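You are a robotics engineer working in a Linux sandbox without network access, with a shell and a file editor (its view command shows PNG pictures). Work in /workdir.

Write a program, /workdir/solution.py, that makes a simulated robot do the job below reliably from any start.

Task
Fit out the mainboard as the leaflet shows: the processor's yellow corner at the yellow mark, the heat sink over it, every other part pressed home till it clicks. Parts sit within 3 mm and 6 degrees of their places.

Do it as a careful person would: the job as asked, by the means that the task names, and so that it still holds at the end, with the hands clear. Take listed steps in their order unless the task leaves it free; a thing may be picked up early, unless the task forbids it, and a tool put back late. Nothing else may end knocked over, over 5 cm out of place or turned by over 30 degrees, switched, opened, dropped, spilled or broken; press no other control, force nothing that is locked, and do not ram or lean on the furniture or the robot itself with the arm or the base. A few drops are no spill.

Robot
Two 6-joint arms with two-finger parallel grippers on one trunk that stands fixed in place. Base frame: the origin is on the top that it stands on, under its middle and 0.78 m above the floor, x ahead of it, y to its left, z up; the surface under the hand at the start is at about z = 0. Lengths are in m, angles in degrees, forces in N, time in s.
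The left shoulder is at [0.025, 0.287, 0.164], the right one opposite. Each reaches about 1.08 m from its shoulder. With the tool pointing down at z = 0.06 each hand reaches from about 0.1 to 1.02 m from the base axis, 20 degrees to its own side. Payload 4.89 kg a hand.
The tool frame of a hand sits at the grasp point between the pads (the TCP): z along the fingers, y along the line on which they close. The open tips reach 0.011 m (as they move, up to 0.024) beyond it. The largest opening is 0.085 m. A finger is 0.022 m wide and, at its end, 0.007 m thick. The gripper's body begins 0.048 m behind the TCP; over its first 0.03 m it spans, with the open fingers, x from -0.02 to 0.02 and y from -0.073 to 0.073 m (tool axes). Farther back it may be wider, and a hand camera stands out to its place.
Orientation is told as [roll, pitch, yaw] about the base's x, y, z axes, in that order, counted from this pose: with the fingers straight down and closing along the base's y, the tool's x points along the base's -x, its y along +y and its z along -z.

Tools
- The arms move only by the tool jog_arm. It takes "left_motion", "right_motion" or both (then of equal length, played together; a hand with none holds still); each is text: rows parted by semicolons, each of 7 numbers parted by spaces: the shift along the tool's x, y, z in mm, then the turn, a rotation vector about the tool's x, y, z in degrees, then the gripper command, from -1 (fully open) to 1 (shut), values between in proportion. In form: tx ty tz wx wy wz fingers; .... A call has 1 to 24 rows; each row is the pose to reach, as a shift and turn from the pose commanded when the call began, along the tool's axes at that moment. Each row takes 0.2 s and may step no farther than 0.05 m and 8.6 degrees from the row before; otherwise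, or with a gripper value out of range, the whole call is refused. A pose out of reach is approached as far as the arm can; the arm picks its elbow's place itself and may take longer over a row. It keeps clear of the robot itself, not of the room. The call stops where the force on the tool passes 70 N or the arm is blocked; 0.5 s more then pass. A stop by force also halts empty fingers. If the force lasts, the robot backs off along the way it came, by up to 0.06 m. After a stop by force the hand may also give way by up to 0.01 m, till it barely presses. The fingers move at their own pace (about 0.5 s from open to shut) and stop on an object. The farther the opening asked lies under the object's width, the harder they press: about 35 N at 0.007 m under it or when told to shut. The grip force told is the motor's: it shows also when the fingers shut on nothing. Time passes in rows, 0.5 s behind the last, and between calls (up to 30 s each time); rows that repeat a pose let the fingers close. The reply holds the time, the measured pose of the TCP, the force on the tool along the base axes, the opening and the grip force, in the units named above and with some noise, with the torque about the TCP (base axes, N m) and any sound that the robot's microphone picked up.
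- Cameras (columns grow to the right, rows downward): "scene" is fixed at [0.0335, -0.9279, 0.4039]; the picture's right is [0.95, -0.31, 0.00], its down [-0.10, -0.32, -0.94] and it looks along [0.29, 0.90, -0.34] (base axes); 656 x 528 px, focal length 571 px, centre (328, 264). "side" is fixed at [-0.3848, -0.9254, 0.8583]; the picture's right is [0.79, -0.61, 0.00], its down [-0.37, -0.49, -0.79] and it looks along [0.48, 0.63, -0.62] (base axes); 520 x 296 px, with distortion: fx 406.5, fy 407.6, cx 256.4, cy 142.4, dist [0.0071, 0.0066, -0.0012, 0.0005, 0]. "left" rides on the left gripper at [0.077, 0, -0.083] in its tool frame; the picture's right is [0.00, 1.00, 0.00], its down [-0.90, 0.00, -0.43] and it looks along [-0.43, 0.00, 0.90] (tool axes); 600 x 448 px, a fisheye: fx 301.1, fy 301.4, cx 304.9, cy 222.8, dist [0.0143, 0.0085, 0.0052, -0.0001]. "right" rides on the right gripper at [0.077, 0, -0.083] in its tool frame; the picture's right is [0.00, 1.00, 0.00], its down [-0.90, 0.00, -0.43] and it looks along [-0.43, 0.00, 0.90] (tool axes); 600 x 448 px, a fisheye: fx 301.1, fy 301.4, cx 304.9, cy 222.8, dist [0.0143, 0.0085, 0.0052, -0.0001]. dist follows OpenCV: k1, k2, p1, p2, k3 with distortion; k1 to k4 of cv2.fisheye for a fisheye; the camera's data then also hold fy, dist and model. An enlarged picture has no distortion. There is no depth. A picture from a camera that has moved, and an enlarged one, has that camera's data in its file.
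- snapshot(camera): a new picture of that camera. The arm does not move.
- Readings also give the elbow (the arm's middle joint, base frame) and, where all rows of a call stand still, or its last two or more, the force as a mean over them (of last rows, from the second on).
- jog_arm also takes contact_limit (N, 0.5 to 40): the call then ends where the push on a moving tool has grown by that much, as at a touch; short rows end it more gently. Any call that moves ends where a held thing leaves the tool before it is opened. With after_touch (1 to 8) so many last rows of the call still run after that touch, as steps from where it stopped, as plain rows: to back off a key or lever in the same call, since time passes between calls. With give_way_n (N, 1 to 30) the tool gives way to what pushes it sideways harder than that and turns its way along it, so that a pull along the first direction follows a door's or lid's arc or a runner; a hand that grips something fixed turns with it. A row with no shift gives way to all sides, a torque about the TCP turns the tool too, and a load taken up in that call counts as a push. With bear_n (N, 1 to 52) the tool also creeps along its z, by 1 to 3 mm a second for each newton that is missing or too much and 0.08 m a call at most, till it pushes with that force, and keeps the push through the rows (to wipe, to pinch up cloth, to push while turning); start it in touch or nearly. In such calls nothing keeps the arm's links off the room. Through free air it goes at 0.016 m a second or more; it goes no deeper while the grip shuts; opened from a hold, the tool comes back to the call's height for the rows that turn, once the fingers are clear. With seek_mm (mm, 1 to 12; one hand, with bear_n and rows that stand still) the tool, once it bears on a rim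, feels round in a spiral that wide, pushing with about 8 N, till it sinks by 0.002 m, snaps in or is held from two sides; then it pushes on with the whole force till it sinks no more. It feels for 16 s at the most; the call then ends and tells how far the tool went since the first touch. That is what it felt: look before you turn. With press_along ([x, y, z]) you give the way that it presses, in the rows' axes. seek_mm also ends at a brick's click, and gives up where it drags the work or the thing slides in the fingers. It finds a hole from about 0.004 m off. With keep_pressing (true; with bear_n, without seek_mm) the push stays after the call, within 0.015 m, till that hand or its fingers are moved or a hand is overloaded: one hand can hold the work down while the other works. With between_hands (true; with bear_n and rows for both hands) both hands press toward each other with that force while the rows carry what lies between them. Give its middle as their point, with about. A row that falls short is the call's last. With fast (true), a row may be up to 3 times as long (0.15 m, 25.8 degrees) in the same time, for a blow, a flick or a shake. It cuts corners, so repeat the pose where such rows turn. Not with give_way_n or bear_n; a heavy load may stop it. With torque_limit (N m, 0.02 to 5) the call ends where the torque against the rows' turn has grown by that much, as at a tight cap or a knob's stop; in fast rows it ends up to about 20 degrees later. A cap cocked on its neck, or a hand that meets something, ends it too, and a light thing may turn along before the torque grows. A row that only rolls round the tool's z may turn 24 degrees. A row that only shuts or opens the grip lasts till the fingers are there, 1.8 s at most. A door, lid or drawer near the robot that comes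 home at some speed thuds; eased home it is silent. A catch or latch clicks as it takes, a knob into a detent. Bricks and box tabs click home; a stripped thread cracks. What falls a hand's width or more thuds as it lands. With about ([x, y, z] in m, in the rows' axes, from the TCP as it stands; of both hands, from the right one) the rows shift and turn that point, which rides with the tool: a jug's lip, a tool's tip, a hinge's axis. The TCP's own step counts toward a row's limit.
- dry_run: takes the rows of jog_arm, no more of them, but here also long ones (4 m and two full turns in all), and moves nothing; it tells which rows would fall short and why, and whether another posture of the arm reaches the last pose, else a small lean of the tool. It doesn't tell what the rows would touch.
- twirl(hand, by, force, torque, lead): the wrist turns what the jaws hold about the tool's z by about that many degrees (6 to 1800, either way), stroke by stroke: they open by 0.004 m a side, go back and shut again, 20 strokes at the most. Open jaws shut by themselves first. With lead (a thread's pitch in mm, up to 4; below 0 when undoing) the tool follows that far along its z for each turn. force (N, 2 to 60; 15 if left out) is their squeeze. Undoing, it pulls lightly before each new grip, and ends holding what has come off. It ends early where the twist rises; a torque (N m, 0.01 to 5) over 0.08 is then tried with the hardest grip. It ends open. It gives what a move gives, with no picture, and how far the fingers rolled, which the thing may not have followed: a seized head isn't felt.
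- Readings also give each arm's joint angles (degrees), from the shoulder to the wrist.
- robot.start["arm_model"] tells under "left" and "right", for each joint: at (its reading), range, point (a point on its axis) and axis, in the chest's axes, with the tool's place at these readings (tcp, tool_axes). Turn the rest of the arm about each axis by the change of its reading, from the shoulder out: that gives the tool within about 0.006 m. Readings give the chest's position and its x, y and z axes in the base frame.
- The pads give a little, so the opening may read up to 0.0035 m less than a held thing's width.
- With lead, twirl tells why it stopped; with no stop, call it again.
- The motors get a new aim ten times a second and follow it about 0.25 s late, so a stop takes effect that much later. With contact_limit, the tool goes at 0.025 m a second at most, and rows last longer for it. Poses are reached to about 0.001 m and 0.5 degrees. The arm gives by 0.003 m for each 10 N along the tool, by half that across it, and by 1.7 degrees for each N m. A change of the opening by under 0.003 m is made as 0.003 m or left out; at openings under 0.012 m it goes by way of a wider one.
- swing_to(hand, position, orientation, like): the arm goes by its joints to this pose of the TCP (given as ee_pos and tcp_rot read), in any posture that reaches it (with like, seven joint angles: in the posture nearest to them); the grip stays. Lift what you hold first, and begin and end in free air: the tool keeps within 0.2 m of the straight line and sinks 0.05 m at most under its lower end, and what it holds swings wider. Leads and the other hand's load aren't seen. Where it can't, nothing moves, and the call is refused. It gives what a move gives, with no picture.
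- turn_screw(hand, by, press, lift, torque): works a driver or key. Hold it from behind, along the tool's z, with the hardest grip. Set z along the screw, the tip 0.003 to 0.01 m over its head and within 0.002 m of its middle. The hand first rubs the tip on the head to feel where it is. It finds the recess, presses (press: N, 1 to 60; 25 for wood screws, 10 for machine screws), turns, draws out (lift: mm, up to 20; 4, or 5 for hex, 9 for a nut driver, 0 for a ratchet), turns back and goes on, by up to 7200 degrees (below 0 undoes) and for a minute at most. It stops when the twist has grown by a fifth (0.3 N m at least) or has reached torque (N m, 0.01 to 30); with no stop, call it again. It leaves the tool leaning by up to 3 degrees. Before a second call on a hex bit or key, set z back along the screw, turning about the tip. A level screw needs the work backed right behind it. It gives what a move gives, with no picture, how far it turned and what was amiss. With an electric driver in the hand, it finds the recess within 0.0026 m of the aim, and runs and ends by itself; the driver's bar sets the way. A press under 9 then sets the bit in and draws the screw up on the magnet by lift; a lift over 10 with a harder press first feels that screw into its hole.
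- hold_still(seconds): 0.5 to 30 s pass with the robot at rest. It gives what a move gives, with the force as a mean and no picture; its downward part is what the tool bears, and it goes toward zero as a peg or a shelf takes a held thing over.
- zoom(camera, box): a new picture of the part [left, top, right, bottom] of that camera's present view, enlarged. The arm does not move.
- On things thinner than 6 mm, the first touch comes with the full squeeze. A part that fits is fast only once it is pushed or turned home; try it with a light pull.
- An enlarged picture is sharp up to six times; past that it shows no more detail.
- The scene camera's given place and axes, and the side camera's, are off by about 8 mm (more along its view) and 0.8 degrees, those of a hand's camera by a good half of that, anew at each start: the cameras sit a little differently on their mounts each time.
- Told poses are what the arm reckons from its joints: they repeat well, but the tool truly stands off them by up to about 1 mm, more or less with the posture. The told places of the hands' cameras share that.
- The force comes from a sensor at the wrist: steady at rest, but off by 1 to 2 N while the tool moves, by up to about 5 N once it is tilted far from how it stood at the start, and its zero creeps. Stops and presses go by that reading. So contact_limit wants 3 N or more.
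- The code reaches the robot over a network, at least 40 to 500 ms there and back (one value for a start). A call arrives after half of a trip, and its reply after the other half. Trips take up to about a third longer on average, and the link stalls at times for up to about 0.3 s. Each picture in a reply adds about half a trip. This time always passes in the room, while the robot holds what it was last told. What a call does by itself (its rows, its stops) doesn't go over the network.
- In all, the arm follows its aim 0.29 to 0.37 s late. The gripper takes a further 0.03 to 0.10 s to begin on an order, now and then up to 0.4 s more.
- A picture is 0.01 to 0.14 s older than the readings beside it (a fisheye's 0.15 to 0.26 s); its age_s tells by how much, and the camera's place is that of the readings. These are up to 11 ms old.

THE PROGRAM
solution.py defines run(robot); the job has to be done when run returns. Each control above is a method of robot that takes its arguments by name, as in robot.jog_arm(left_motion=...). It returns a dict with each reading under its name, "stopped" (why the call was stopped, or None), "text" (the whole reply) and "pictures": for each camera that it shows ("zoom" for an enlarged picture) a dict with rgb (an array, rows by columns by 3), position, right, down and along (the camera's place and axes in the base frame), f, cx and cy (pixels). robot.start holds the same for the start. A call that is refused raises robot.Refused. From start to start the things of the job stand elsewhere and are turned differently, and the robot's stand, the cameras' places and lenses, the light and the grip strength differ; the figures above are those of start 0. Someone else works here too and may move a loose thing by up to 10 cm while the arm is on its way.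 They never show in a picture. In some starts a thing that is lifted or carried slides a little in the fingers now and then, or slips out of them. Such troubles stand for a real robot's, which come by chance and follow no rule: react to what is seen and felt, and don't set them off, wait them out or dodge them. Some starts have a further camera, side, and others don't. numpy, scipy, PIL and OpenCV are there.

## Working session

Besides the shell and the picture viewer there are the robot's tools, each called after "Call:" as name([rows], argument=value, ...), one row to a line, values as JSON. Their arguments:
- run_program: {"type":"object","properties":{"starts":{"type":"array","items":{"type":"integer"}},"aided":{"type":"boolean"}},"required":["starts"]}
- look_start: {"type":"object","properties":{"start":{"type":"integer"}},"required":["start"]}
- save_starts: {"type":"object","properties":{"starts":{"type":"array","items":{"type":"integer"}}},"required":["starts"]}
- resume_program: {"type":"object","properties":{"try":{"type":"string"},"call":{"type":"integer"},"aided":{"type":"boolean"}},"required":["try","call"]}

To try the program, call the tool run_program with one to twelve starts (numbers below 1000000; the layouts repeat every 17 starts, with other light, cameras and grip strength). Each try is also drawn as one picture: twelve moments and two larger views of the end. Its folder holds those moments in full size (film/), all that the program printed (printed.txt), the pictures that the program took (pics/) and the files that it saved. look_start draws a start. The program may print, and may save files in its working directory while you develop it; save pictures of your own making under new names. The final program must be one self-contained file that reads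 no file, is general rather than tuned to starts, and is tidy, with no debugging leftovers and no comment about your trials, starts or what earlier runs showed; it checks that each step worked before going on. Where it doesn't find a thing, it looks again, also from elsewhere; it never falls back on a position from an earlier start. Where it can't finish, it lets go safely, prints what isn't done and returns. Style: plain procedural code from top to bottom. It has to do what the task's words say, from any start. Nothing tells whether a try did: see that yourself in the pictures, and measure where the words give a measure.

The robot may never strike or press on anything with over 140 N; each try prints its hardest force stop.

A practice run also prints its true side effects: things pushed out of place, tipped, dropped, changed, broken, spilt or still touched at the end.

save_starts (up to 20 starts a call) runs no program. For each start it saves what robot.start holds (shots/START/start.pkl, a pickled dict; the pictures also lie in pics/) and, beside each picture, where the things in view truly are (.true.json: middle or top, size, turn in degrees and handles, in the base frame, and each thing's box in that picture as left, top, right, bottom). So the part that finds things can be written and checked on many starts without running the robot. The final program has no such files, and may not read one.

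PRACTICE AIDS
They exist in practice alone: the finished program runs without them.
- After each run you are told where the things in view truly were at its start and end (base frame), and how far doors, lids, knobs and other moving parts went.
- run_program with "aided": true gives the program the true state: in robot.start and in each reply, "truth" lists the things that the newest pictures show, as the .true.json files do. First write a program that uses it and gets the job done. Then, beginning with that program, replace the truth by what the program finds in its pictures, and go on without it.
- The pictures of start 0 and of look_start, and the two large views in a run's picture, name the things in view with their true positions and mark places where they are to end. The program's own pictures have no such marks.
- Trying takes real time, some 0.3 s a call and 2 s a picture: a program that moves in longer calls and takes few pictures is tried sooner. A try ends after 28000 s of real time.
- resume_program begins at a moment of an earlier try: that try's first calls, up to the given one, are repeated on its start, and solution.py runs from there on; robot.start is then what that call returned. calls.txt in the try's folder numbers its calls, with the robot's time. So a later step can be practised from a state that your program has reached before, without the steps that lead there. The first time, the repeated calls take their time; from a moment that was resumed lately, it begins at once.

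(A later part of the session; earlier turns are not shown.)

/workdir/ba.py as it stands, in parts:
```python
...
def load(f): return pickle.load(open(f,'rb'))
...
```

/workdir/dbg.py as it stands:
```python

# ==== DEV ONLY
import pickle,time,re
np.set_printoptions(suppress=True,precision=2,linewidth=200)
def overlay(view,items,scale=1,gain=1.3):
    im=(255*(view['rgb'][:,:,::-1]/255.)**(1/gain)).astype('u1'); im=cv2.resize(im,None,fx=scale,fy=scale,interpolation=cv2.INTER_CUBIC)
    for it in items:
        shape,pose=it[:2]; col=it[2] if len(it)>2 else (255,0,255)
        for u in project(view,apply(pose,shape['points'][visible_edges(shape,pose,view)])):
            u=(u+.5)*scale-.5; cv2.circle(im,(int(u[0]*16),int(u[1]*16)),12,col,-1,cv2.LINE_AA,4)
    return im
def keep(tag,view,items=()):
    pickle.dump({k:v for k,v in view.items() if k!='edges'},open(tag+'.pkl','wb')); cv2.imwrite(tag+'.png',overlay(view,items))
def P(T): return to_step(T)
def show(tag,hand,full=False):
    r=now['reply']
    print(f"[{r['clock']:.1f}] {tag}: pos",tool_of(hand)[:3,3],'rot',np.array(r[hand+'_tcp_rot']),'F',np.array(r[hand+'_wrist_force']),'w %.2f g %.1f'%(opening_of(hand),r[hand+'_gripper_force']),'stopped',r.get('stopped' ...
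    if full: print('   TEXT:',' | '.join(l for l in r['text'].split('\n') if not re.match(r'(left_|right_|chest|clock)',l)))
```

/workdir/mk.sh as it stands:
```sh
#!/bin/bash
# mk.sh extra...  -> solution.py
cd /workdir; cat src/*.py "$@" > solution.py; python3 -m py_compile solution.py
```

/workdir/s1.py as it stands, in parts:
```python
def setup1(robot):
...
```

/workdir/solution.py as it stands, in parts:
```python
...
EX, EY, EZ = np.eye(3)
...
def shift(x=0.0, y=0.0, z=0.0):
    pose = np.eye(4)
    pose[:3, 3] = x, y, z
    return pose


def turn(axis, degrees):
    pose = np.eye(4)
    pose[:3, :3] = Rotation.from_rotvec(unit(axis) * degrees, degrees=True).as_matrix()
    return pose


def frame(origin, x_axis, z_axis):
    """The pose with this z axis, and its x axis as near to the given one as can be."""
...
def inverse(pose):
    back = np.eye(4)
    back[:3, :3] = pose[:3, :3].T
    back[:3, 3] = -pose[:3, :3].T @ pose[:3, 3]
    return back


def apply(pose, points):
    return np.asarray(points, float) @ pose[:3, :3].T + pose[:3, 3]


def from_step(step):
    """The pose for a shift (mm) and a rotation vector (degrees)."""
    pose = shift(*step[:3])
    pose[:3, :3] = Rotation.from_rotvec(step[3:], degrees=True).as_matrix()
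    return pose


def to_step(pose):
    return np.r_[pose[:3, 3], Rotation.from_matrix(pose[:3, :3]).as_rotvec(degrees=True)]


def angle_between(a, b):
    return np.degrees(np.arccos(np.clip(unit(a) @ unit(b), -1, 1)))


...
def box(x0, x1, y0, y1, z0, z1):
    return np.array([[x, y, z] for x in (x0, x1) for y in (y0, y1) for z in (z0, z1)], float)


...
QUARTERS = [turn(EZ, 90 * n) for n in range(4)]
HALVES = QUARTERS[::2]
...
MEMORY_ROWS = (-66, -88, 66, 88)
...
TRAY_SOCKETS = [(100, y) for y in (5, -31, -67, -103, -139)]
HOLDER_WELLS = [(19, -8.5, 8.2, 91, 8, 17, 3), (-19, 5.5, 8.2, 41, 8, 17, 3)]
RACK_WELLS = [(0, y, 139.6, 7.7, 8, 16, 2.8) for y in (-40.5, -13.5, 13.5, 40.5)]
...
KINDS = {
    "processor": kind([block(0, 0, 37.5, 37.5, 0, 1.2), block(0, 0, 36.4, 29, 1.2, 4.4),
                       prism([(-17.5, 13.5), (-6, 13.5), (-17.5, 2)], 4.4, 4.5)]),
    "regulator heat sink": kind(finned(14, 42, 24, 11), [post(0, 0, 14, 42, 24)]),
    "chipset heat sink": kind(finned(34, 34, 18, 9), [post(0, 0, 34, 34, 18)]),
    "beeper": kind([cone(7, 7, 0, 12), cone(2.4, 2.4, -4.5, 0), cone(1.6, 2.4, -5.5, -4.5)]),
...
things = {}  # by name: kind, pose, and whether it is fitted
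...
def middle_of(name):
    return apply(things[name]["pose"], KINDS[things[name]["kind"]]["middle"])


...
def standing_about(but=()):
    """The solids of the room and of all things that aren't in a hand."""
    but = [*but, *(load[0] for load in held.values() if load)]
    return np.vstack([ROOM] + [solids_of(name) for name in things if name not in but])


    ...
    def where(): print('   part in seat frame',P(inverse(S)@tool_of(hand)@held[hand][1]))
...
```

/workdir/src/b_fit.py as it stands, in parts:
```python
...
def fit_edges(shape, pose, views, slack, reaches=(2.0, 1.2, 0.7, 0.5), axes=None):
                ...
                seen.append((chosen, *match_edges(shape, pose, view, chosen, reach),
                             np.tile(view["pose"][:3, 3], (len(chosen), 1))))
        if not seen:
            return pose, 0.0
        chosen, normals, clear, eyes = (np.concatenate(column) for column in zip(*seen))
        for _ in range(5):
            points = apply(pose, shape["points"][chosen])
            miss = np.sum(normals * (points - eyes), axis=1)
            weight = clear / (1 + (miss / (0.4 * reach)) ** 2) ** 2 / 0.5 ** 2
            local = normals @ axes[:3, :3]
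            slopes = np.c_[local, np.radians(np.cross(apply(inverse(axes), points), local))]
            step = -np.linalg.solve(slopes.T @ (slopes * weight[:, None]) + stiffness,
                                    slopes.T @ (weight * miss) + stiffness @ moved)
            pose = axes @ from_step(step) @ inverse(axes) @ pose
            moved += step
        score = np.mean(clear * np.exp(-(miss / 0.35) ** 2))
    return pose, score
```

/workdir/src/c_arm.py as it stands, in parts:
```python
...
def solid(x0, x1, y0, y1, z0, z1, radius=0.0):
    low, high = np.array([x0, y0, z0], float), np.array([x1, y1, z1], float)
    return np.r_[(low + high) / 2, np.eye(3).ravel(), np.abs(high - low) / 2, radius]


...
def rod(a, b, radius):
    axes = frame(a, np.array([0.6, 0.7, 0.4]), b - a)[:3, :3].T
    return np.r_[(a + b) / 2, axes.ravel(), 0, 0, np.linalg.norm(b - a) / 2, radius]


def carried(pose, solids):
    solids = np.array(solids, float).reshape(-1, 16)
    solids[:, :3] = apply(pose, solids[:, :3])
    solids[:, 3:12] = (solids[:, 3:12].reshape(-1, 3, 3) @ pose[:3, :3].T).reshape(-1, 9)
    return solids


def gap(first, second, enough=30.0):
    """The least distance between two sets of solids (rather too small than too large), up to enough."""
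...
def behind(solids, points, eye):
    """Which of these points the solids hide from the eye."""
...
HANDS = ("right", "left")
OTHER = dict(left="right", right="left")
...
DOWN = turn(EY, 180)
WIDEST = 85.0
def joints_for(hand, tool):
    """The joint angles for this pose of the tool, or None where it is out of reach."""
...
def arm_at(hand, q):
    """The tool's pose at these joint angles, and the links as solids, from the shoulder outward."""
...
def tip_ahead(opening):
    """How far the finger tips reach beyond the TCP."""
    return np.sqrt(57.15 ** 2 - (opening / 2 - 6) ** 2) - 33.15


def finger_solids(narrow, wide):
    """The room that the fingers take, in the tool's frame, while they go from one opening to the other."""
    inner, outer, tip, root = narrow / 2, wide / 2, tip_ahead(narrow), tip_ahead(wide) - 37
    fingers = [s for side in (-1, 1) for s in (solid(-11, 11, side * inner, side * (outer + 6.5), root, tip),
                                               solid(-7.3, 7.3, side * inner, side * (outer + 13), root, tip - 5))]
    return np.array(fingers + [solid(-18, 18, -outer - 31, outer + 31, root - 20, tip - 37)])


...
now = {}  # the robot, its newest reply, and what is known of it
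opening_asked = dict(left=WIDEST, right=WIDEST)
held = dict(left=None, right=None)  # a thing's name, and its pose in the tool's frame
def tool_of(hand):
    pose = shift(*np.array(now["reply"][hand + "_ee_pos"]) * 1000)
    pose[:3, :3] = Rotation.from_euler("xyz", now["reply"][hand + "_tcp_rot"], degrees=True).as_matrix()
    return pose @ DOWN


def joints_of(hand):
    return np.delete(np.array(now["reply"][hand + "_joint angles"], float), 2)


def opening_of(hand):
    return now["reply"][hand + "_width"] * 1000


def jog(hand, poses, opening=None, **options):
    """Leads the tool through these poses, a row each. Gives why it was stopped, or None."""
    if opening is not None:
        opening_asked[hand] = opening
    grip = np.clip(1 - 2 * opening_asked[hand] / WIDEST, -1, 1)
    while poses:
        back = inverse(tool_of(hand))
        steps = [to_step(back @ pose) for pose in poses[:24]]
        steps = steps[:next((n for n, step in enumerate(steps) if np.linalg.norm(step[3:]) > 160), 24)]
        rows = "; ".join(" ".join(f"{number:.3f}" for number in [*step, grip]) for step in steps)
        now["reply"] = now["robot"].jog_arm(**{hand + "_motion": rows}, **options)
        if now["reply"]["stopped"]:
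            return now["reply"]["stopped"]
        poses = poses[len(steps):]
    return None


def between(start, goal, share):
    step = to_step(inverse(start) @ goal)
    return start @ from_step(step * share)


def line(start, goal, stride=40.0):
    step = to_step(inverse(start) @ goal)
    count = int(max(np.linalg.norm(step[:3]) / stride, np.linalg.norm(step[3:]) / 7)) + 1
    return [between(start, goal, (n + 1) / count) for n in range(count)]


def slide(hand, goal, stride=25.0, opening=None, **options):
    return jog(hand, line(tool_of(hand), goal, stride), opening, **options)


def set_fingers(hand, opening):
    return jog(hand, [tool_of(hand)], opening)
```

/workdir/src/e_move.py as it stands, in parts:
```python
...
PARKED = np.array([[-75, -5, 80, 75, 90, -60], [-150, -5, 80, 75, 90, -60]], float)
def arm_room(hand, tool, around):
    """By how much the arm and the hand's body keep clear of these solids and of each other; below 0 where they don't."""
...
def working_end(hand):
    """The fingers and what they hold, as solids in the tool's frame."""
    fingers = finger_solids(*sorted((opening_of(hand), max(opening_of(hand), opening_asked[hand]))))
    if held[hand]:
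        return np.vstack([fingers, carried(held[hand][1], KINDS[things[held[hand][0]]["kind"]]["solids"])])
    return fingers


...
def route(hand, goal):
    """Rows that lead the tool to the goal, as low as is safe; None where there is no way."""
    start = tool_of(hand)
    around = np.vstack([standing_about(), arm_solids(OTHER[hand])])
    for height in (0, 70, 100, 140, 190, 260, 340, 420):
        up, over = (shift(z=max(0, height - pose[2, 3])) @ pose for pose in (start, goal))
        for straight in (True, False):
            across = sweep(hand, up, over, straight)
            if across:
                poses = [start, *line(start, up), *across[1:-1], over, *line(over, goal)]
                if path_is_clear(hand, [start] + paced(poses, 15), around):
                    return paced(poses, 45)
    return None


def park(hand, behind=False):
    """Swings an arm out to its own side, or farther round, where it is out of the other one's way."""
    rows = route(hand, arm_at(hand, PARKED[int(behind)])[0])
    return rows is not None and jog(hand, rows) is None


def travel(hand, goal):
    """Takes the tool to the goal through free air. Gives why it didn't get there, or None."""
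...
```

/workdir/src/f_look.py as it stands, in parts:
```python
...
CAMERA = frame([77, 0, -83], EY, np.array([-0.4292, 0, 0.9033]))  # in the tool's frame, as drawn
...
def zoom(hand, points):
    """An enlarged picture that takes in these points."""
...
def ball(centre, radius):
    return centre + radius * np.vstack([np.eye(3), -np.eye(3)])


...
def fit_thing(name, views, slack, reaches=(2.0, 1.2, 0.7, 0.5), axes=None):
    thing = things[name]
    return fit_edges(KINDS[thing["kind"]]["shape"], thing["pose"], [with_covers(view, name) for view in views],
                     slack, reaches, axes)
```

View /workdir/v/t.png

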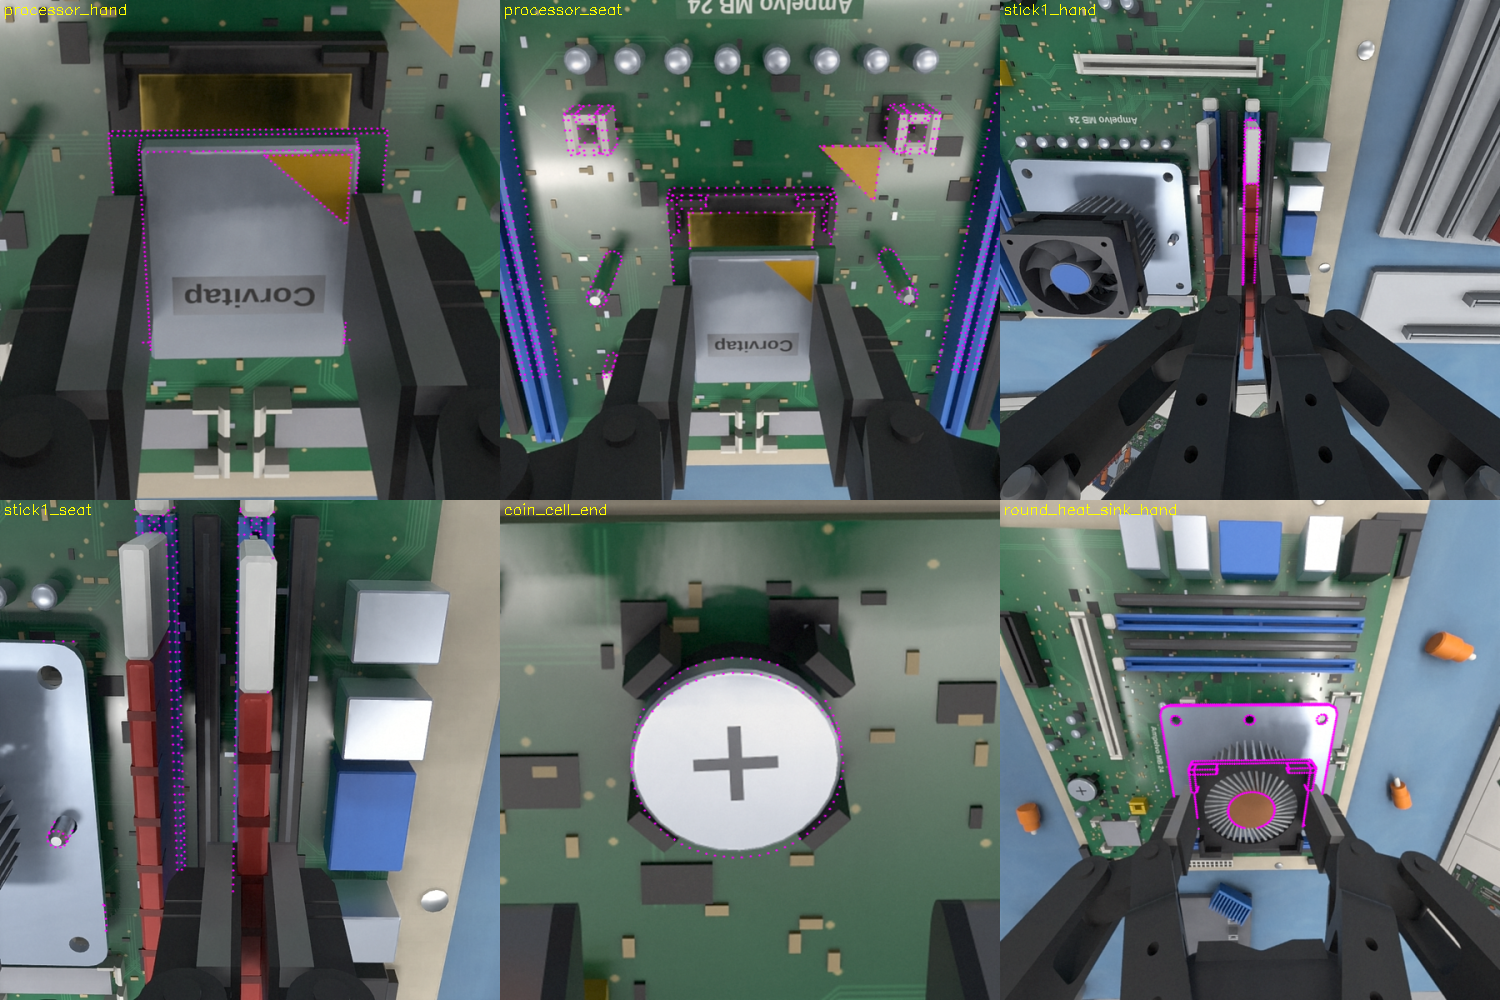

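View /workdir/v/t2.png

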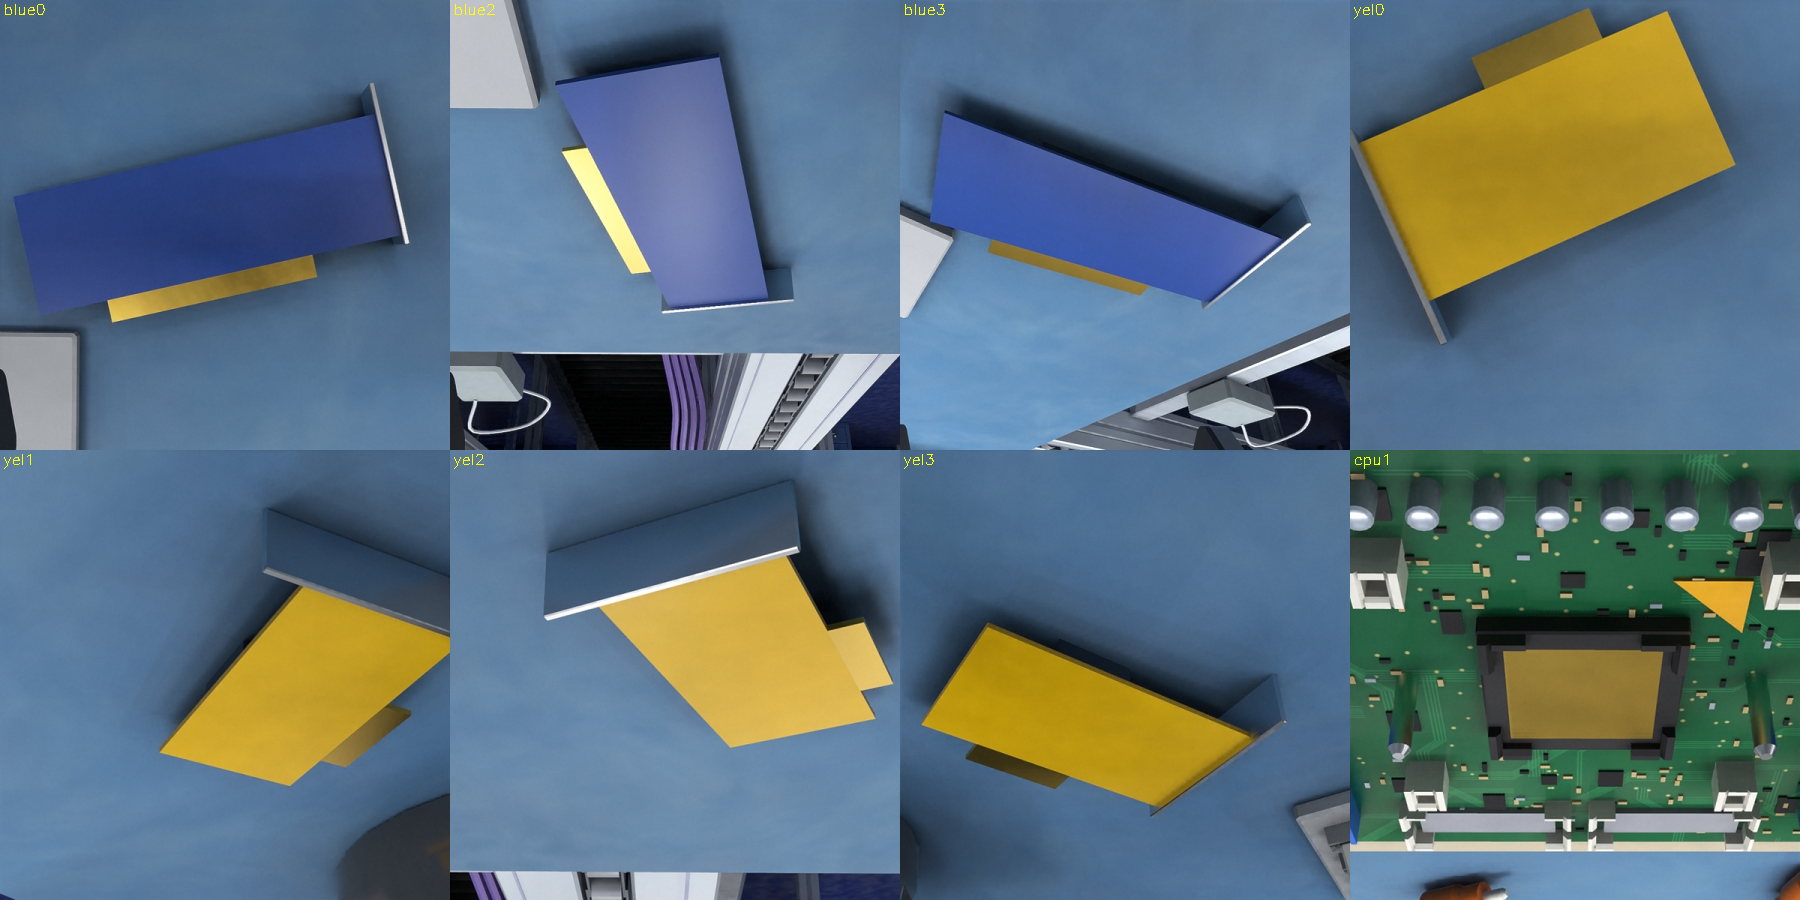

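```bash
cd /workdir; python3 - <<'EOF'
s=open('src/c_arm.py').read()
s=s.replace('''    fingers = [s for side in (-1, 1) for s in (solid(-11, 11, side * inner, side * (outer + 6.5), root, tip),
                                               solid(-7.3, 7.3, side * inner, side * (outer + 13), root, tip - 5))]
    return np.array(fingers + [solid(-18, 18, -outer - 31, outer + 31, root - 20, tip - 37)])
''','''    return np.array([solid(-half, half, side * inner, side * (outer + thick), back, front) for side in (-1, 1)
                     for half, thick, back, front in ((11, 6.5, root, tip), (7.3, 13, root, tip - 5),
                                                      (17, 31, root - 20, tip - 37))])
''')
i=s.index('def jog(')
s=s[:i]+'''def jog(hand, poses, opening=None, **options):
    """Leads the tool through these poses, a row each. Gives why it was stopped, or None.

    Rows count from the commanded pose. That isn't told, so it is reckoned along and drawn toward the readings.
    """
    if opening is not None:
        opening_asked[hand] = opening
    grip = np.clip(1 - 2 * opening_asked[hand] / WIDEST, -1, 1)
    while poses:
        aim, readings = commanded.get(hand, (tool_of(hand), 1))
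        steps = [to_step(inverse(aim) @ pose) for pose in poses[:24]]
        steps = steps[:next((n for n, step in enumerate(steps) if np.linalg.norm(step[3:]) > 160), 24)]
        rows = "; ".join(" ".join(f"{number:.3f}" for number in [*step, grip]) for step in steps)
        now["reply"] = now["robot"].jog_arm(**{hand + "_motion": rows}, **options)
        aim = poses[len(steps) - 1]
        if now["reply"]["stopped"] or "bear_n" in options or np.abs(to_step(inverse(aim) @ tool_of(hand))).max() > 2:
            commanded[hand] = tool_of(hand), 1
        elif np.abs(steps).max() > 1:
            commanded[hand] = between(aim, tool_of(hand), 1 / (readings + 1)), min(readings + 1, 4)
        if now["reply"]["stopped"]:
            return now["reply"]["stopped"]
        poses = poses[len(steps):]
    return None


def aim_of(hand):
    return commanded.get(hand, (tool_of(hand), 1))[0]


def between(start, goal, share):
    return start @ from_step(to_step(inverse(start) @ goal) * share)


def line(start, goal, stride=40.0):
    step = to_step(inverse(start) @ goal)
    count = int(max(np.linalg.norm(step[:3]) / stride, np.linalg.norm(step[3:]) / 7)) + 1
    return [between(start, goal, (n + 1) / count) for n in range(count)]


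def slide(hand, goal, stride=20.0, **options):
    return jog(hand, line(aim_of(hand), goal, stride), **options)


def set_fingers(hand, opening):
    return jog(hand, [aim_of(hand)], opening)
'''
s=s.replace('''opening_asked = dict(''','''commanded = {}  # by hand: the pose last commanded, and how many readings bear it out
opening_asked = dict(''')
open('src/c_arm.py','w').write(s)
s=open('src/e_move.py').read()
s=s.replace('''    start = tool_of(hand)
    around''','''    start = aim_of(hand)
    around''')
open('src/e_move.py','w').write(s)
s=open('src/b_fit.py').read()
s=s.replace('''            weight = clear / (1 + (miss / (0.4 * reach)) ** 2) ** 2 / 0.5 ** 2
''','''            weight = clear / (1 + (miss / (0.4 * reach)) ** 2) ** 2 * 300 * len(seen) / len(miss)
''')
open('src/b_fit.py','w').write(s)
EOF
cat >> src/f_look.py <<'EOF'


def viewpoint(hand, points, distance, name=None, unlike=()):
    """The nearest pose of the tool from which the camera sees these points, from another side than those given."""
    centre, start = points.mean(axis=0), joints_of(hand)
    around, options = standing_about(), []
    covers = standing_about([name])[1:]
    for slant in (25, 5, 45):
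        for azimuth in range(0, 360, 20):
            side = turn(EZ, azimuth)
            toward = (side @ turn(EY, slant))[:3, 2]
            tool = frame(centre + distance * toward, -side[:3, 1], -toward) @ inverse(CAMERA)
            q = joints_for(hand, tool)
            if q is not None and all(angle_between(toward, other) > 28 for other in unlike):
                options.append((np.abs(q - start).max() + abs(slant - 25), tool))
    best = (np.inf, None)
    for effort, tool in sorted(options, key=lambda option: option[0]):
        if effort < best[0] and gap(carried(tool, working_end(hand)), around) > 12 and arm_room(hand, tool, around) > 5:
            eye, own = apply(tool, CAMERA[:3, 3]), arm_at(hand, joints_for(hand, tool))[1][:2]
            effort += 300 * behind(np.vstack([covers, own]), points, eye).mean()
            best = min(best, (effort, tool), key=lambda option: option[0])
    return best[1]


def look_round(hand, points, name=None, count=2):
    """Enlarged pictures of these points from several sides."""
    centre = points.mean(axis=0)
    radius = np.linalg.norm(points - centre, axis=1).max()
    views, sides = [], []
    for _ in range(count + 2):
        tools = (viewpoint(hand, points, distance + radius, name, sides) for distance in (155, 220, 320))
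        tool = next((tool for tool in tools if tool is not None), None)
        if tool is None or len(views) == count:
            break
        sides.append(apply(tool, CAMERA[:3, 3]) - centre)
        opening_asked[hand] = WIDEST
        if travel(hand, tool) is None:
            views.append(zoom(hand, ball(centre, 1.15 * radius + 10)))
    return views


def outline_of(name):
    """The corners of the box round a thing, drawn in a little."""
    form = KINDS[things[name]["kind"]]
    return apply(things[name]["pose"], form["middle"] + 0.45 * form["size"] * box(-1, 1, -1, 1, -1, 1))
EOF
cat > src/g_plan.py <<'EOF'


# ---------------------------------------------------------------- how each part is taken and where it goes

SPINS = [turn(EZ, degrees) for degrees in range(0, 360, 15)]
ALL_ROUND = range(-180, 180, 15)


def pinches(centre, closing, width, face, tilts, depths, offsets=(0,), up=EZ, drawback=0.0):
    """Ways to take a part by two opposite faces, each with a cost that falls as more of the face is under the pads.

    face gives their half sizes, across and up. The tool is tilted about the line on which it closes;
    its tips go past the centre by a depth, and it stands beside it by an offset.
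    """
    axes = frame(np.array(centre, float), np.cross(closing, up), up)
    grid = np.linspace(-0.95, 0.95, 20)
    points = np.array([[u * face[0], 0, v * face[1]] for u in grid for v in grid])
    found = []
    for tilt in tilts:
        way = turn(EY, tilt) @ DOWN
        across, ahead = points @ way[:3, 0], points @ way[:3, 2]
        for depth in depths:
            for offset in offsets:
                inset = np.minimum(11 - np.abs(across - offset), depth - ahead)
                area = 4 * face[0] * face[1] * np.clip(inset / 1.5, 0, 1).mean()
                cost = drawback + 15 / np.sqrt(area + 1e-3) + 0.04 * abs(offset)
                found += [dict(pose=axes @ way @ shift(offset, 0, depth - tip_ahead(width)) @ side, width=width, cost=cost,
                               way=(*closing, width, tilt, n)) for n, side in enumerate(HALVES) if area > 14]
    return found


def card_pinches(name):
    front, top = KINDS[name]["front"], KINDS[name]["top"]
    return (pinches((0, 0, top - 6), EX, 1.6, (30, 6), (0,), (0, 4), (0,))
            + pinches((-6.2, front + 1, top + 6), EY, 2, (8.8, 6), range(-180, 180, 10), range(0, 8), range(-9, 10), drawback=1)
            + pinches((0, 0, top / 2), EZ, top, (10, 0.8), (0, 180), (5, 8), up=EX, drawback=1))


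STEPS = (0, -3, 3, -5, 5, -7, 7, -9, 9)
# turns: how the part may be turned and still be the same. entry: how far over its seat it begins to meet it.
# clicks: whether it has to be pressed home. stands: where it can be stood up, if not on the bench.
HANDLING = {
    "processor": dict(turns=[np.eye(4)], entry=3, clicks=False,
                      grasps=pinches((0, 0, 2.2), EX, 37.5, (15, 2.2), (0,), (1.9, 1.2))),
    "regulator heat sink": dict(turns=HALVES, entry=4, clicks=True,
                                grasps=pinches((0, 0, 13), EX, 14, (20, 11), (0, -15, 15), (3, 0, -3))
                                + pinches((0, 0, 12), EY, 42, (7, 12), ALL_ROUND, (-3, 0, 3, 5), STEPS, drawback=0.3)),
    "chipset heat sink": dict(turns=HALVES, entry=4, clicks=True,
                              grasps=[grasp for closing in (EY, EX) for grasp in
                                      pinches((0, 0, 9), closing, 34, (17, 9), ALL_ROUND, (-2, 1, 4), (0, -5, 5))]),
    "beeper": dict(turns=SPINS, entry=5.5, clicks=True,
                   stands=("tray", [shift(*TRAY_SOCKETS[4], 17)]),
                   grasps=pinches((0, 0, 6), EY, 14, (2.5, 6), ALL_ROUND, (2, 3, 4, 5), STEPS)),
    "coin cell": dict(turns=SPINS, entry=3.5, clicks=True, spare=4.5,
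                      grasps=pinches((0, 0, 1.6), EY, 20, (8, 1.6), (0,), (1.0, 0.6))),
    "memory stick": dict(turns=[np.eye(4)], entry=7, clicks=True,
                         stands=("rack", [shift(*row[:2], 8.2) @ half for row in RACK_WELLS for half in HALVES]),
                         grasps=pinches((0, 0, 24), EY, 5.2, (30, 11.6), (0, -15, 15), (2, -2))),
    "round heat sink": dict(turns=HALVES, entry=12.5, clicks=False,
                            grasps=[grasp for closing in (EX, EY) for grasp in
                                    pinches((0, 0, 28.5), closing, 55.8, (14, 1.5), (0,), (6,))]),
    "push pin": dict(turns=SPINS, entry=8.5, clicks=True,
                     stands=("tray", [shift(*socket, 17) for socket in TRAY_SOCKETS[:4]]),
                     grasps=pinches((0, 0, 17), EY, 14, (2.5, 7), ALL_ROUND, (2, 3, 4, 5, 6.5), STEPS)),
    "fan": dict(turns=QUARTERS, entry=5, clicks=True,
                grasps=pinches((0, 0, 7.5), EY, 50, (20, 7.5), ALL_ROUND, (-1, 2, 4), (0, -5, 5))),
    "blue card": dict(turns=[np.eye(4)], entry=9, clicks=True, grasps=card_pinches("blue card"),
                      stands=("holder", [shift(*HOLDER_WELLS[0][:2], 8.2) @ half for half in HALVES])),
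    "yellow card": dict(turns=[np.eye(4)], entry=9, clicks=True, grasps=card_pinches("yellow card"),
                        stands=("holder", [shift(*HOLDER_WELLS[1][:2], 8.2) @ half for half in HALVES])),
}

# The leaflet's steps in their order: the part, what it goes on, and its place there.
JOB = ([("processor", "board", shift(0, 0, 17))]
       + [("regulator heat sink", "board", shift(65, y, 14)) for y in (26, -26)]
       + [("chipset heat sink", "board", shift(-115, -80, 14)), ("beeper", "board", shift(-91, -46, 19)),
          ("coin cell", "board", shift(-129, -26, 17))]
       + [("memory stick", "board", shift(-5, y, 14.3)) for y in MEMORY_ROWS]
       + [("round heat sink", "board", shift(0, 0, 21.4))]
       + [("push pin", "round heat sink", shift(x, y, 3)) for x, y in ((40, 40), (-40, -40), (40, -40), (-40, 40))]
       + [("fan", "round heat sink", shift(0, 0, 30)),
          ("blue card", "board", shift(-95, 47, 13)), ("yellow card", "board", shift(-135, 72, 13))])


# ---------------------------------------------------------------- planning a move


def lean_costs(poses, grasp, limit):
    lean = np.degrees(np.arccos(np.clip(-poses[:, 2, :3] @ grasp["pose"][:3, 2], -1, 1)))
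    return np.where(lean <= limit, (lean / 50) ** 2, np.inf)


def cheapest_reach(hand, grasp, poses, costs, around, wrist, known):
    """Of these poses of a part, the one at which the hand holds it with most ease: its cost, number and wrist angle."""
    best = (np.inf, None, None)
    fingers = finger_solids(grasp["width"], grasp["width"] + 4)
    for n in np.argsort(costs):
        if costs[n] >= best[0]:
            break
        tool, key = poses[n] @ grasp["pose"], (hand, n, grasp["way"])
        if key not in known:
            known[key] = min(arm_room(hand, pose, around) for pose in (tool, tool @ shift(z=-45))), joints_for(hand, tool)
        room, q = known[key]
        if room >= 0:
            cost = costs[n] + 0.05 * max(0, 10 - room) + abs(q[5] - wrist) / 500
            room = gap(carried(tool, fingers), around, 4) if cost < best[0] else 0
            if room > 0.5 and cost + 0.12 * (4 - room) ** 2 < best[0]:
                best = cost + 0.12 * (4 - room) ** 2, n, q[5]
    return best


def plan_move(name, targets, lean_limit, shunned=(), drawbacks=0.0):
    """The best hand and grasp to bring a part to one of these poses, or None.

    Gives the hand, the grasp, how the part's frame is turned for it, and the target's number.
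    """
    handling, own = HANDLING[things[name]["kind"]], KINDS[things[name]["kind"]]["solids"]
    starts = things[name]["pose"] @ np.array(handling["turns"])
    targets = shift(z=handling.get("spare", 0.7)) @ np.array(targets)
    around = standing_about([name])
    options = [(grasp["cost"] + 0.6 * (hand != now.get("hand")) + 2.0 * list(shunned).count((hand, grasp["way"])), hand, grasp,
                lean_costs(starts, grasp, 62), lean_costs(targets, grasp, lean_limit) + drawbacks)
               for grasp in handling["grasps"] for hand in HANDS]
    best, known_starts, known_ends = (np.inf, None), {}, {}
    for cost, hand, grasp, at_start, at_end in sorted(options, key=lambda o: o[0] + o[3].min() + o[4].min()):
        if cost + at_start.min() + at_end.min() >= best[0]:
            break
        if gap(carried(grasp["pose"], finger_solids(grasp["width"] + 2, grasp["width"] + 6)), own, 1) < 0.9:
            continue
        first, start, wrist = cheapest_reach(hand, grasp, starts, at_start, around, joints_of(hand)[5], known_starts)
        if cost + first + at_end.min() < best[0]:
            second, end, _ = cheapest_reach(hand, grasp, targets, at_end, around, wrist, known_ends)
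            if cost + first + second < best[0]:
                best = cost + first + second, (hand, grasp, handling["turns"][start], end)
    return best[1]


def free_spots(name, count=5):
    """Places on the bench with room round them, near the part and the board."""
    radius = KINDS[things[name]["kind"]]["radius"]
    around = standing_about([name])[1:]
    spots = [np.array([x, y, 0.0]) for x in range(160, 661, 25) for y in range(-480, 481, 25)]
    spots.sort(key=lambda spot: np.linalg.norm(spot - middle_of(name)) + 1.2 * np.linalg.norm(spot - middle_of("board")))
    chosen = []
    for spot in spots:
        if len(chosen) < count and all(np.linalg.norm(spot - other) > 70 for other in chosen):
            if gap(rod(spot, spot + 60 * EZ, radius)[None], around) > 24:
                chosen.append(spot)
    return chosen


def resting_poses(name, attitudes):
    """The part's poses when it is laid on the bench at a free spot, turned in one of these ways."""
    form = KINDS[things[name]["kind"]]
    poses = []
    for spot in free_spots(name):
        for attitude in attitudes:
            centred = attitude @ shift(*-form["middle"])
            lowest = apply(centred, form["shape"]["corners"])[:, 2].min()
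            poses += [shift(*spot[:2], -lowest) @ turn(EZ, yaw) @ centred for yaw in range(0, 360, 45)]
    return poses


def free_stands(name):
    """Where the part can be stood upright: on what, and its poses there."""
    handling, own = HANDLING[things[name]["kind"]], KINDS[things[name]["kind"]]["solids"]
    if "stands" not in handling:
        return None, resting_poses(name, [np.eye(4)])
    fixture, places = handling["stands"]
    around = standing_about([name, fixture])
    return fixture, [place @ spin for place in places for spin in handling["turns"]
                     if gap(carried(things[fixture]["pose"] @ place, own), around) > 2]
EOF
cat > src/i_handle.py <<'EOF'


# ---------------------------------------------------------------- handling one part


def use(hand, behind_base=False):
    """Gets the other arm out of this one's way."""
    other = OTHER[hand]
    now["hand"] = hand
    if np.abs(joints_of(other)[:5] - PARKED[1, :5]).max() > 5 and (behind_base or
                                                                    np.abs(joints_of(other)[:5] - PARKED[0, :5]).max() > 5):
        park(other, behind_base)


def widest_opening(tool, width, around, spares=(14, 10, 7, 4.5)):
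    """How far the fingers can open round a part without coming nearer to other things than need be."""
    rooms = [gap(carried(tool, finger_solids(width, min(WIDEST, width + spare))), around, 2.5) for spare in spares]
    return min(WIDEST, width + next(spare for spare, room in zip(spares, rooms) if room > rooms[-1] - 0.1))


def back_off(hand, distance=45.0):
    return slide(hand, aim_of(hand) @ shift(z=-distance), 15)


def take(name, hand, grasp):
    """Picks a part up. Gives what went wrong, or None."""
    tool = things[name]["pose"] @ grasp["pose"]
    opening_asked[hand] = widest_opening(tool, grasp["width"], standing_about([name]))
    trouble = travel(hand, tool @ shift(z=-45))
    if trouble:
        return trouble
    view = zoom(hand, ball(middle_of(name), 1.15 * KINDS[things[name]["kind"]]["radius"] + 4))
    pose, score = fit_thing(name, [view], (0.7, 0.7, 0.4, 0.5, 0.5, 1), axes=shift(*middle_of(name)))
    DEBUG("pre", name, view, pose, score)
    if score < 0.25:
        return "not where it was"
    things[name]["pose"] = pose
    tool = pose @ grasp["pose"]
    if slide(hand, tool, 15, contact_limit=7):
        if to_step(inverse(tool) @ tool_of(hand))[2] < -2.5:
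            back_off(hand)
            return "something in the way"
        slide(hand, shift(z=0.7) @ aim_of(hand))
    DEBUG("down", hand)
    set_fingers(hand, 0)
    DEBUG("shut", hand)
    if not -3 < opening_of(hand) - grasp["width"] < 2 or opening_of(hand) < 0.6:
        set_fingers(hand, widest_opening(tool, grasp["width"], standing_about([name])))
        back_off(hand)
        return "missed"
    off = to_step(inverse(tool_of(hand)) @ tool)
    held[hand] = name, from_step(off * [1, 0, 1, 0, 1, 0]) @ inverse(grasp["pose"])
    slide(hand, shift(z=25) @ aim_of(hand), 8)
    DEBUG("lifted", hand)
    return None


def see_in_hand(hand):
    """Brings what is known of the held part's place in the fingers up to date. Gives how well it was seen."""
    name, tool = held[hand][0], tool_of(hand)
    things[name]["pose"] = tool @ held[hand][1]
    view = zoom(hand, ball(middle_of(name), 1.1 * KINDS[things[name]["kind"]]["radius"] + 3))
    pose, score = fit_thing(name, [view], (0.5, 0.15, 0.5, 0.5, 1.5, 0.5), axes=tool @ shift(z=15))
    DEBUG("hand", name, view, pose, score)
    things[name]["pose"] = pose
    held[hand] = name, inverse(tool) @ pose
    return score


def see_fixture(hand, fixture, spot):
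    view = zoom(hand, ball(spot, 65))
    pose, score = fit_thing(fixture, [view], (1, 1, 0.4, 0.1, 0.1, 0.3), axes=shift(*spot))
    DEBUG("seat", fixture, view, pose, score)
    return pose if score > 0.3 else things[fixture]["pose"]


def press(hand, force):
    """Pushes straight down. Tells whether it clicked."""
    jog(hand, [aim_of(hand)] * 4, bear_n=force, press_along=[float(n) for n in -tool_of(hand)[2, :3]])
    DEBUG("press", hand)
    return "heard:" in now["reply"]["text"]


def let_go(hand):
    name, tool = held[hand][0], tool_of(hand)
    things[name]["pose"] = tool @ held[hand][1]
    held[hand] = None
    set_fingers(hand, widest_opening(tool, opening_of(hand), standing_about([name]), (10, 7, 4.5)))
    DEBUG("open", hand)
    back_off(hand)
    DEBUG("away", hand)


def put(hand, fixture, place, clicks):
    """Sets the held part down at its place on a fixture, or on the bench. Gives what went wrong, or None."""
    name = held[hand][0]
    entry = HANDLING[things[name]["kind"]]["entry"]
    seat = things[fixture]["pose"] @ place if fixture else place
    trouble = travel(hand, shift(z=entry + 12) @ seat @ inverse(held[hand][1]))
    if trouble:
        return trouble
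    see_in_hand(hand)
    if fixture:
        seat = see_fixture(hand, fixture, seat[:3, 3]) @ place
    tool = seat @ inverse(held[hand][1])
    slide(hand, shift(z=entry + 4) @ tool)
    slide(hand, shift(z=-1.5) @ tool, 3, contact_limit=5)
    DEBUG("touch", hand, seat)
    if clicks:
        press(hand, 30)
        DEBUG("pressed", hand, seat)
    let_go(hand)
    return None
EOF
cat >> dbg.py <<'EOF'
COUNT=[0]
def DEBUG(tag,*a):
    r=now['reply']
    if len(a)==4:
        name,view,pose,score=a; COUNT[0]+=1; f=f"{COUNT[0]:03d}_{tag}_{name.replace(' ','_')}"
        print(f"[{r['clock']:.0f}] {f}: moved",P(shift(*-middle_of(name))@pose@inverse(things[name]['pose'])@shift(*middle_of(name))),'score %.2f'%score)
        view['name']=name; view['kind']=things[name]['kind']; view['prior']=things[name]['pose']; view['fitted']=pose
        keep(f,view,[(KINDS[things[name]['kind']]['shape'],pose)])
    else:
        hand=a[0]; heard=[l for l in r['text'].split('\n') if l.startswith('heard')]
        print(f"[{r['clock']:.0f}] {tag}: pos",tool_of(hand)[:3,3].round(1),'F',np.array(r[hand+'_wrist_force']),'w %.1f'%opening_of(hand),*heard,(r.get('stopped') or '')[:110], ('in seat',P(inverse(a[1])@tool_of(hand)@held[hand][1])) if len(a)>1 else '')
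EOF
cat > e4.py <<'EOF'
def xmove(name,fixture,places,limit,clicks):
    t=time.time()
    pl=plan_move(name,[things[fixture]['pose']@p if fixture else p for p in places],limit)
    if pl is None: print('NO PLAN',name,'%.1fs'%(time.time()-t)); return False
    hand,g,spin,n=pl; things[name]['pose']=things[name]['pose']@spin
    print('== PLAN',name,hand,g['way'],'cost %.2f'%g['cost'],g['pose'][:3,3],'to',fixture,P(places[n]),'%.1fs'%(time.time()-t))
    use(hand,True)
    tr=take(name,hand,g)
    if tr: print('TROUBLE',tr); return False
    tr=put(hand,fixture,places[n],clicks)
    if tr: print('TROUBLE',tr); return False
    return True
def xlook(name,hand,slack=(2,2,1,3,3,3),reaches=(3,2,1.2,.7,.5)):
    use(hand,True); vs=look_round(hand,outline_of(name),name)
    p,sc=fit_thing(name,vs,slack,reaches,axes=shift(*middle_of(name)))
    for v in vs: DEBUG('look',name,v,p,sc)
    things[name]['pose']=p
def xfit(name,job,hand):
    kind,fixture,place=JOB[job]; places=[place@t for t in HANDLING[kind]['turns']]
    xlook(name,hand)
    if not xmove(name,fixture,places,22,HANDLING[kind]['clicks']):
        if held['left'] or held['right']: return
        f,pl=free_stands(name)
        if xmove(name,f,pl,72,False):
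            xlook(name,now['hand']); xmove(name,fixture,places,22,True)
    xlook(name,now['hand']); print('   RESULT',name,P(inverse(things[fixture]['pose']@place)@things[name]['pose']))
def run(robot):
    setup1(robot)
    xfit('blue card',16,'left'); xfit('yellow card',17,'left')
    xfit('reg',1,'right'); xfit('chipset heat sink',3,'left'); xfit('beeper',4,'right'); xfit('round heat sink',10,'right'); xfit('pin',11,'right')
EOF
./mk.sh dbg.py s1.py e4.py; cat > t2.py <<'EOF'
import time,pickle
t=time.time(); exec(open('solution.py').read()); print('load',time.time()-t)
class R: start=pickle.load(open('shots/1/start.pkl','rb'))
setup1(R)
for k,h in HANDLING.items(): print(k,len(h['grasps']))
for n in ('blue card','yellow card','reg','beeper','pin','chipset heat sink'):
    t=time.time(); f,pl=free_stands(n); r=plan_move(n,[things[f]['pose']@p if f else p for p in pl],72); print(n,len(pl),r and (r[0],r[1]['way'],r[1]['cost'],r[1]['pose'][:3,3],r[3]),time.time()-t)
t=time.time(); r=route('left',arm_at('left',PARKED[1])[0]); print(len(r),time.time()-t)
EOF
python3 t2.py
```

```text
load 0.8744661808013916
processor 4
regulator heat sink 1746
chipset heat sink 864
beeper 1728
coin cell 4
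memory stick 12
round heat sink 4
push pin 2160
fan 432
blue card 10956
yellow card 10956
blue card 2 ('right', (np.float64(0.0), np.float64(1.0), np.float64(0.0), 2, 60, 0), np.float64(2.904381614023636), array([11.89, 79.3 , 80.22]), np.int64(1)) 0.9832684993743896
yellow card 2 None 0.9791584014892578
reg 40 ('left', (np.float64(0.0), np.float64(1.0), np.float64(0.0), 42, 45, 1), np.float64(3.5141574096859443), array([24.04,  0.  , 23.31]), np.int64(33)) 0.6827497482299805Traceback (most recent call last):
  File "/workdir/t2.py", line 7, in <module>
    t=time.time(); f,pl=free_stands(n); r=plan_move(n,[things[f]['pose']@p if f else p for p in pl],72); print(n,len(pl),r and (r[0],r[1]['way'],r[1]['cost'],r[1]['pose'][:3,3],r[3]),time.time()-t)
                                          ~~~~~~~~~^^^^^^^^^^^^^^^^^^^^^^^^^^^^^^^^^^^^^^^^^^^^^^^^^^^^
  File "<string>", line 885, in plan_move
ValueError: matmul: Input operand 1 has a mismatch in its core dimension 0, with gufunc signature (n?,k),(k,m?)->(n?,m?) (size 0 is different from 4)
```

```bash
cd /workdir; python3 - <<'EOF'
s=open('src/g_plan.py').read()
s=s.replace('''    handling, own = HANDLING[things[name]["kind"]], KINDS[things[name]["kind"]]["solids"]
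    starts =''','''    if len(targets) == 0:
        return None
    handling, own = HANDLING[things[name]["kind"]], KINDS[things[name]["kind"]]["solids"]
    starts =''')
s=s.replace("way=(*closing, width, tilt, n))","way=(int(np.argmax(closing)), tilt, n))")
open('src/g_plan.py','w').write(s)
s=open('e4.py').read()
s=s.replace('''        if xmove(name,f,pl,72,False):
''','''        ok=xmove(name,f,pl,72,False)
        if not ok and not(held['left'] or held['right']):
            att=things[name]['pose'].copy(); att[:3,3]=0
            if xmove(name,None,resting_poses(name,[att]),62,False):
                xlook(name,now['hand']); ok=xmove(name,f,pl,72,False)
        if ok:
''')
s=s.replace("def run(robot)","def run(robot)").replace("xfit('yellow card',17,'left')","xfit('yellow card',17,'right')")
open('e4.py','w').write(s)
EOF
./mk.sh dbg.py s1.py e4.py; cat >> t2.py <<'EOF'
n='yellow card'; att=things[n]['pose'].copy(); att[:3,3]=0; t=time.time(); pl=resting_poses(n,[att]); r=plan_move(n,pl,62); print(r and (r[0],r[1]['way'],r[1]['cost'],r[1]['pose'][:3,3],pl[r[3]][:3,3]),time.time()-t)
EOF
python3 t2.py | tail -9
```

```text
yellow card 10956
blue card 2 ('right', (1, 60, 0), np.float64(2.904381614023636), array([11.89, 79.3 , 80.22]), np.int64(1)) 1.0962958335876465
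yellow card 2 None 1.042905569076538
reg 40 ('left', (1, 45, 1), np.float64(3.5141574096859443), array([24.04,  0.  , 23.31]), np.int64(33)) 0.6593608856201172
beeper 0 None 0.002797842025756836
pin 72 None 0.6841824054718018
chipset heat sink 40 ('left', (1, 0, 0), np.float64(0.9504241686358768), array([-0.  ,  0.  , 27.93]), np.int64(31)) 0.21495485305786133
30 0.23890256881713867
('right', (1, 90, 1), np.float64(2.5378822721324354), array([12.58, 54.  , 66.  ]), array([126.03, 239.96,  15.  ])) 0.848931074142456
```

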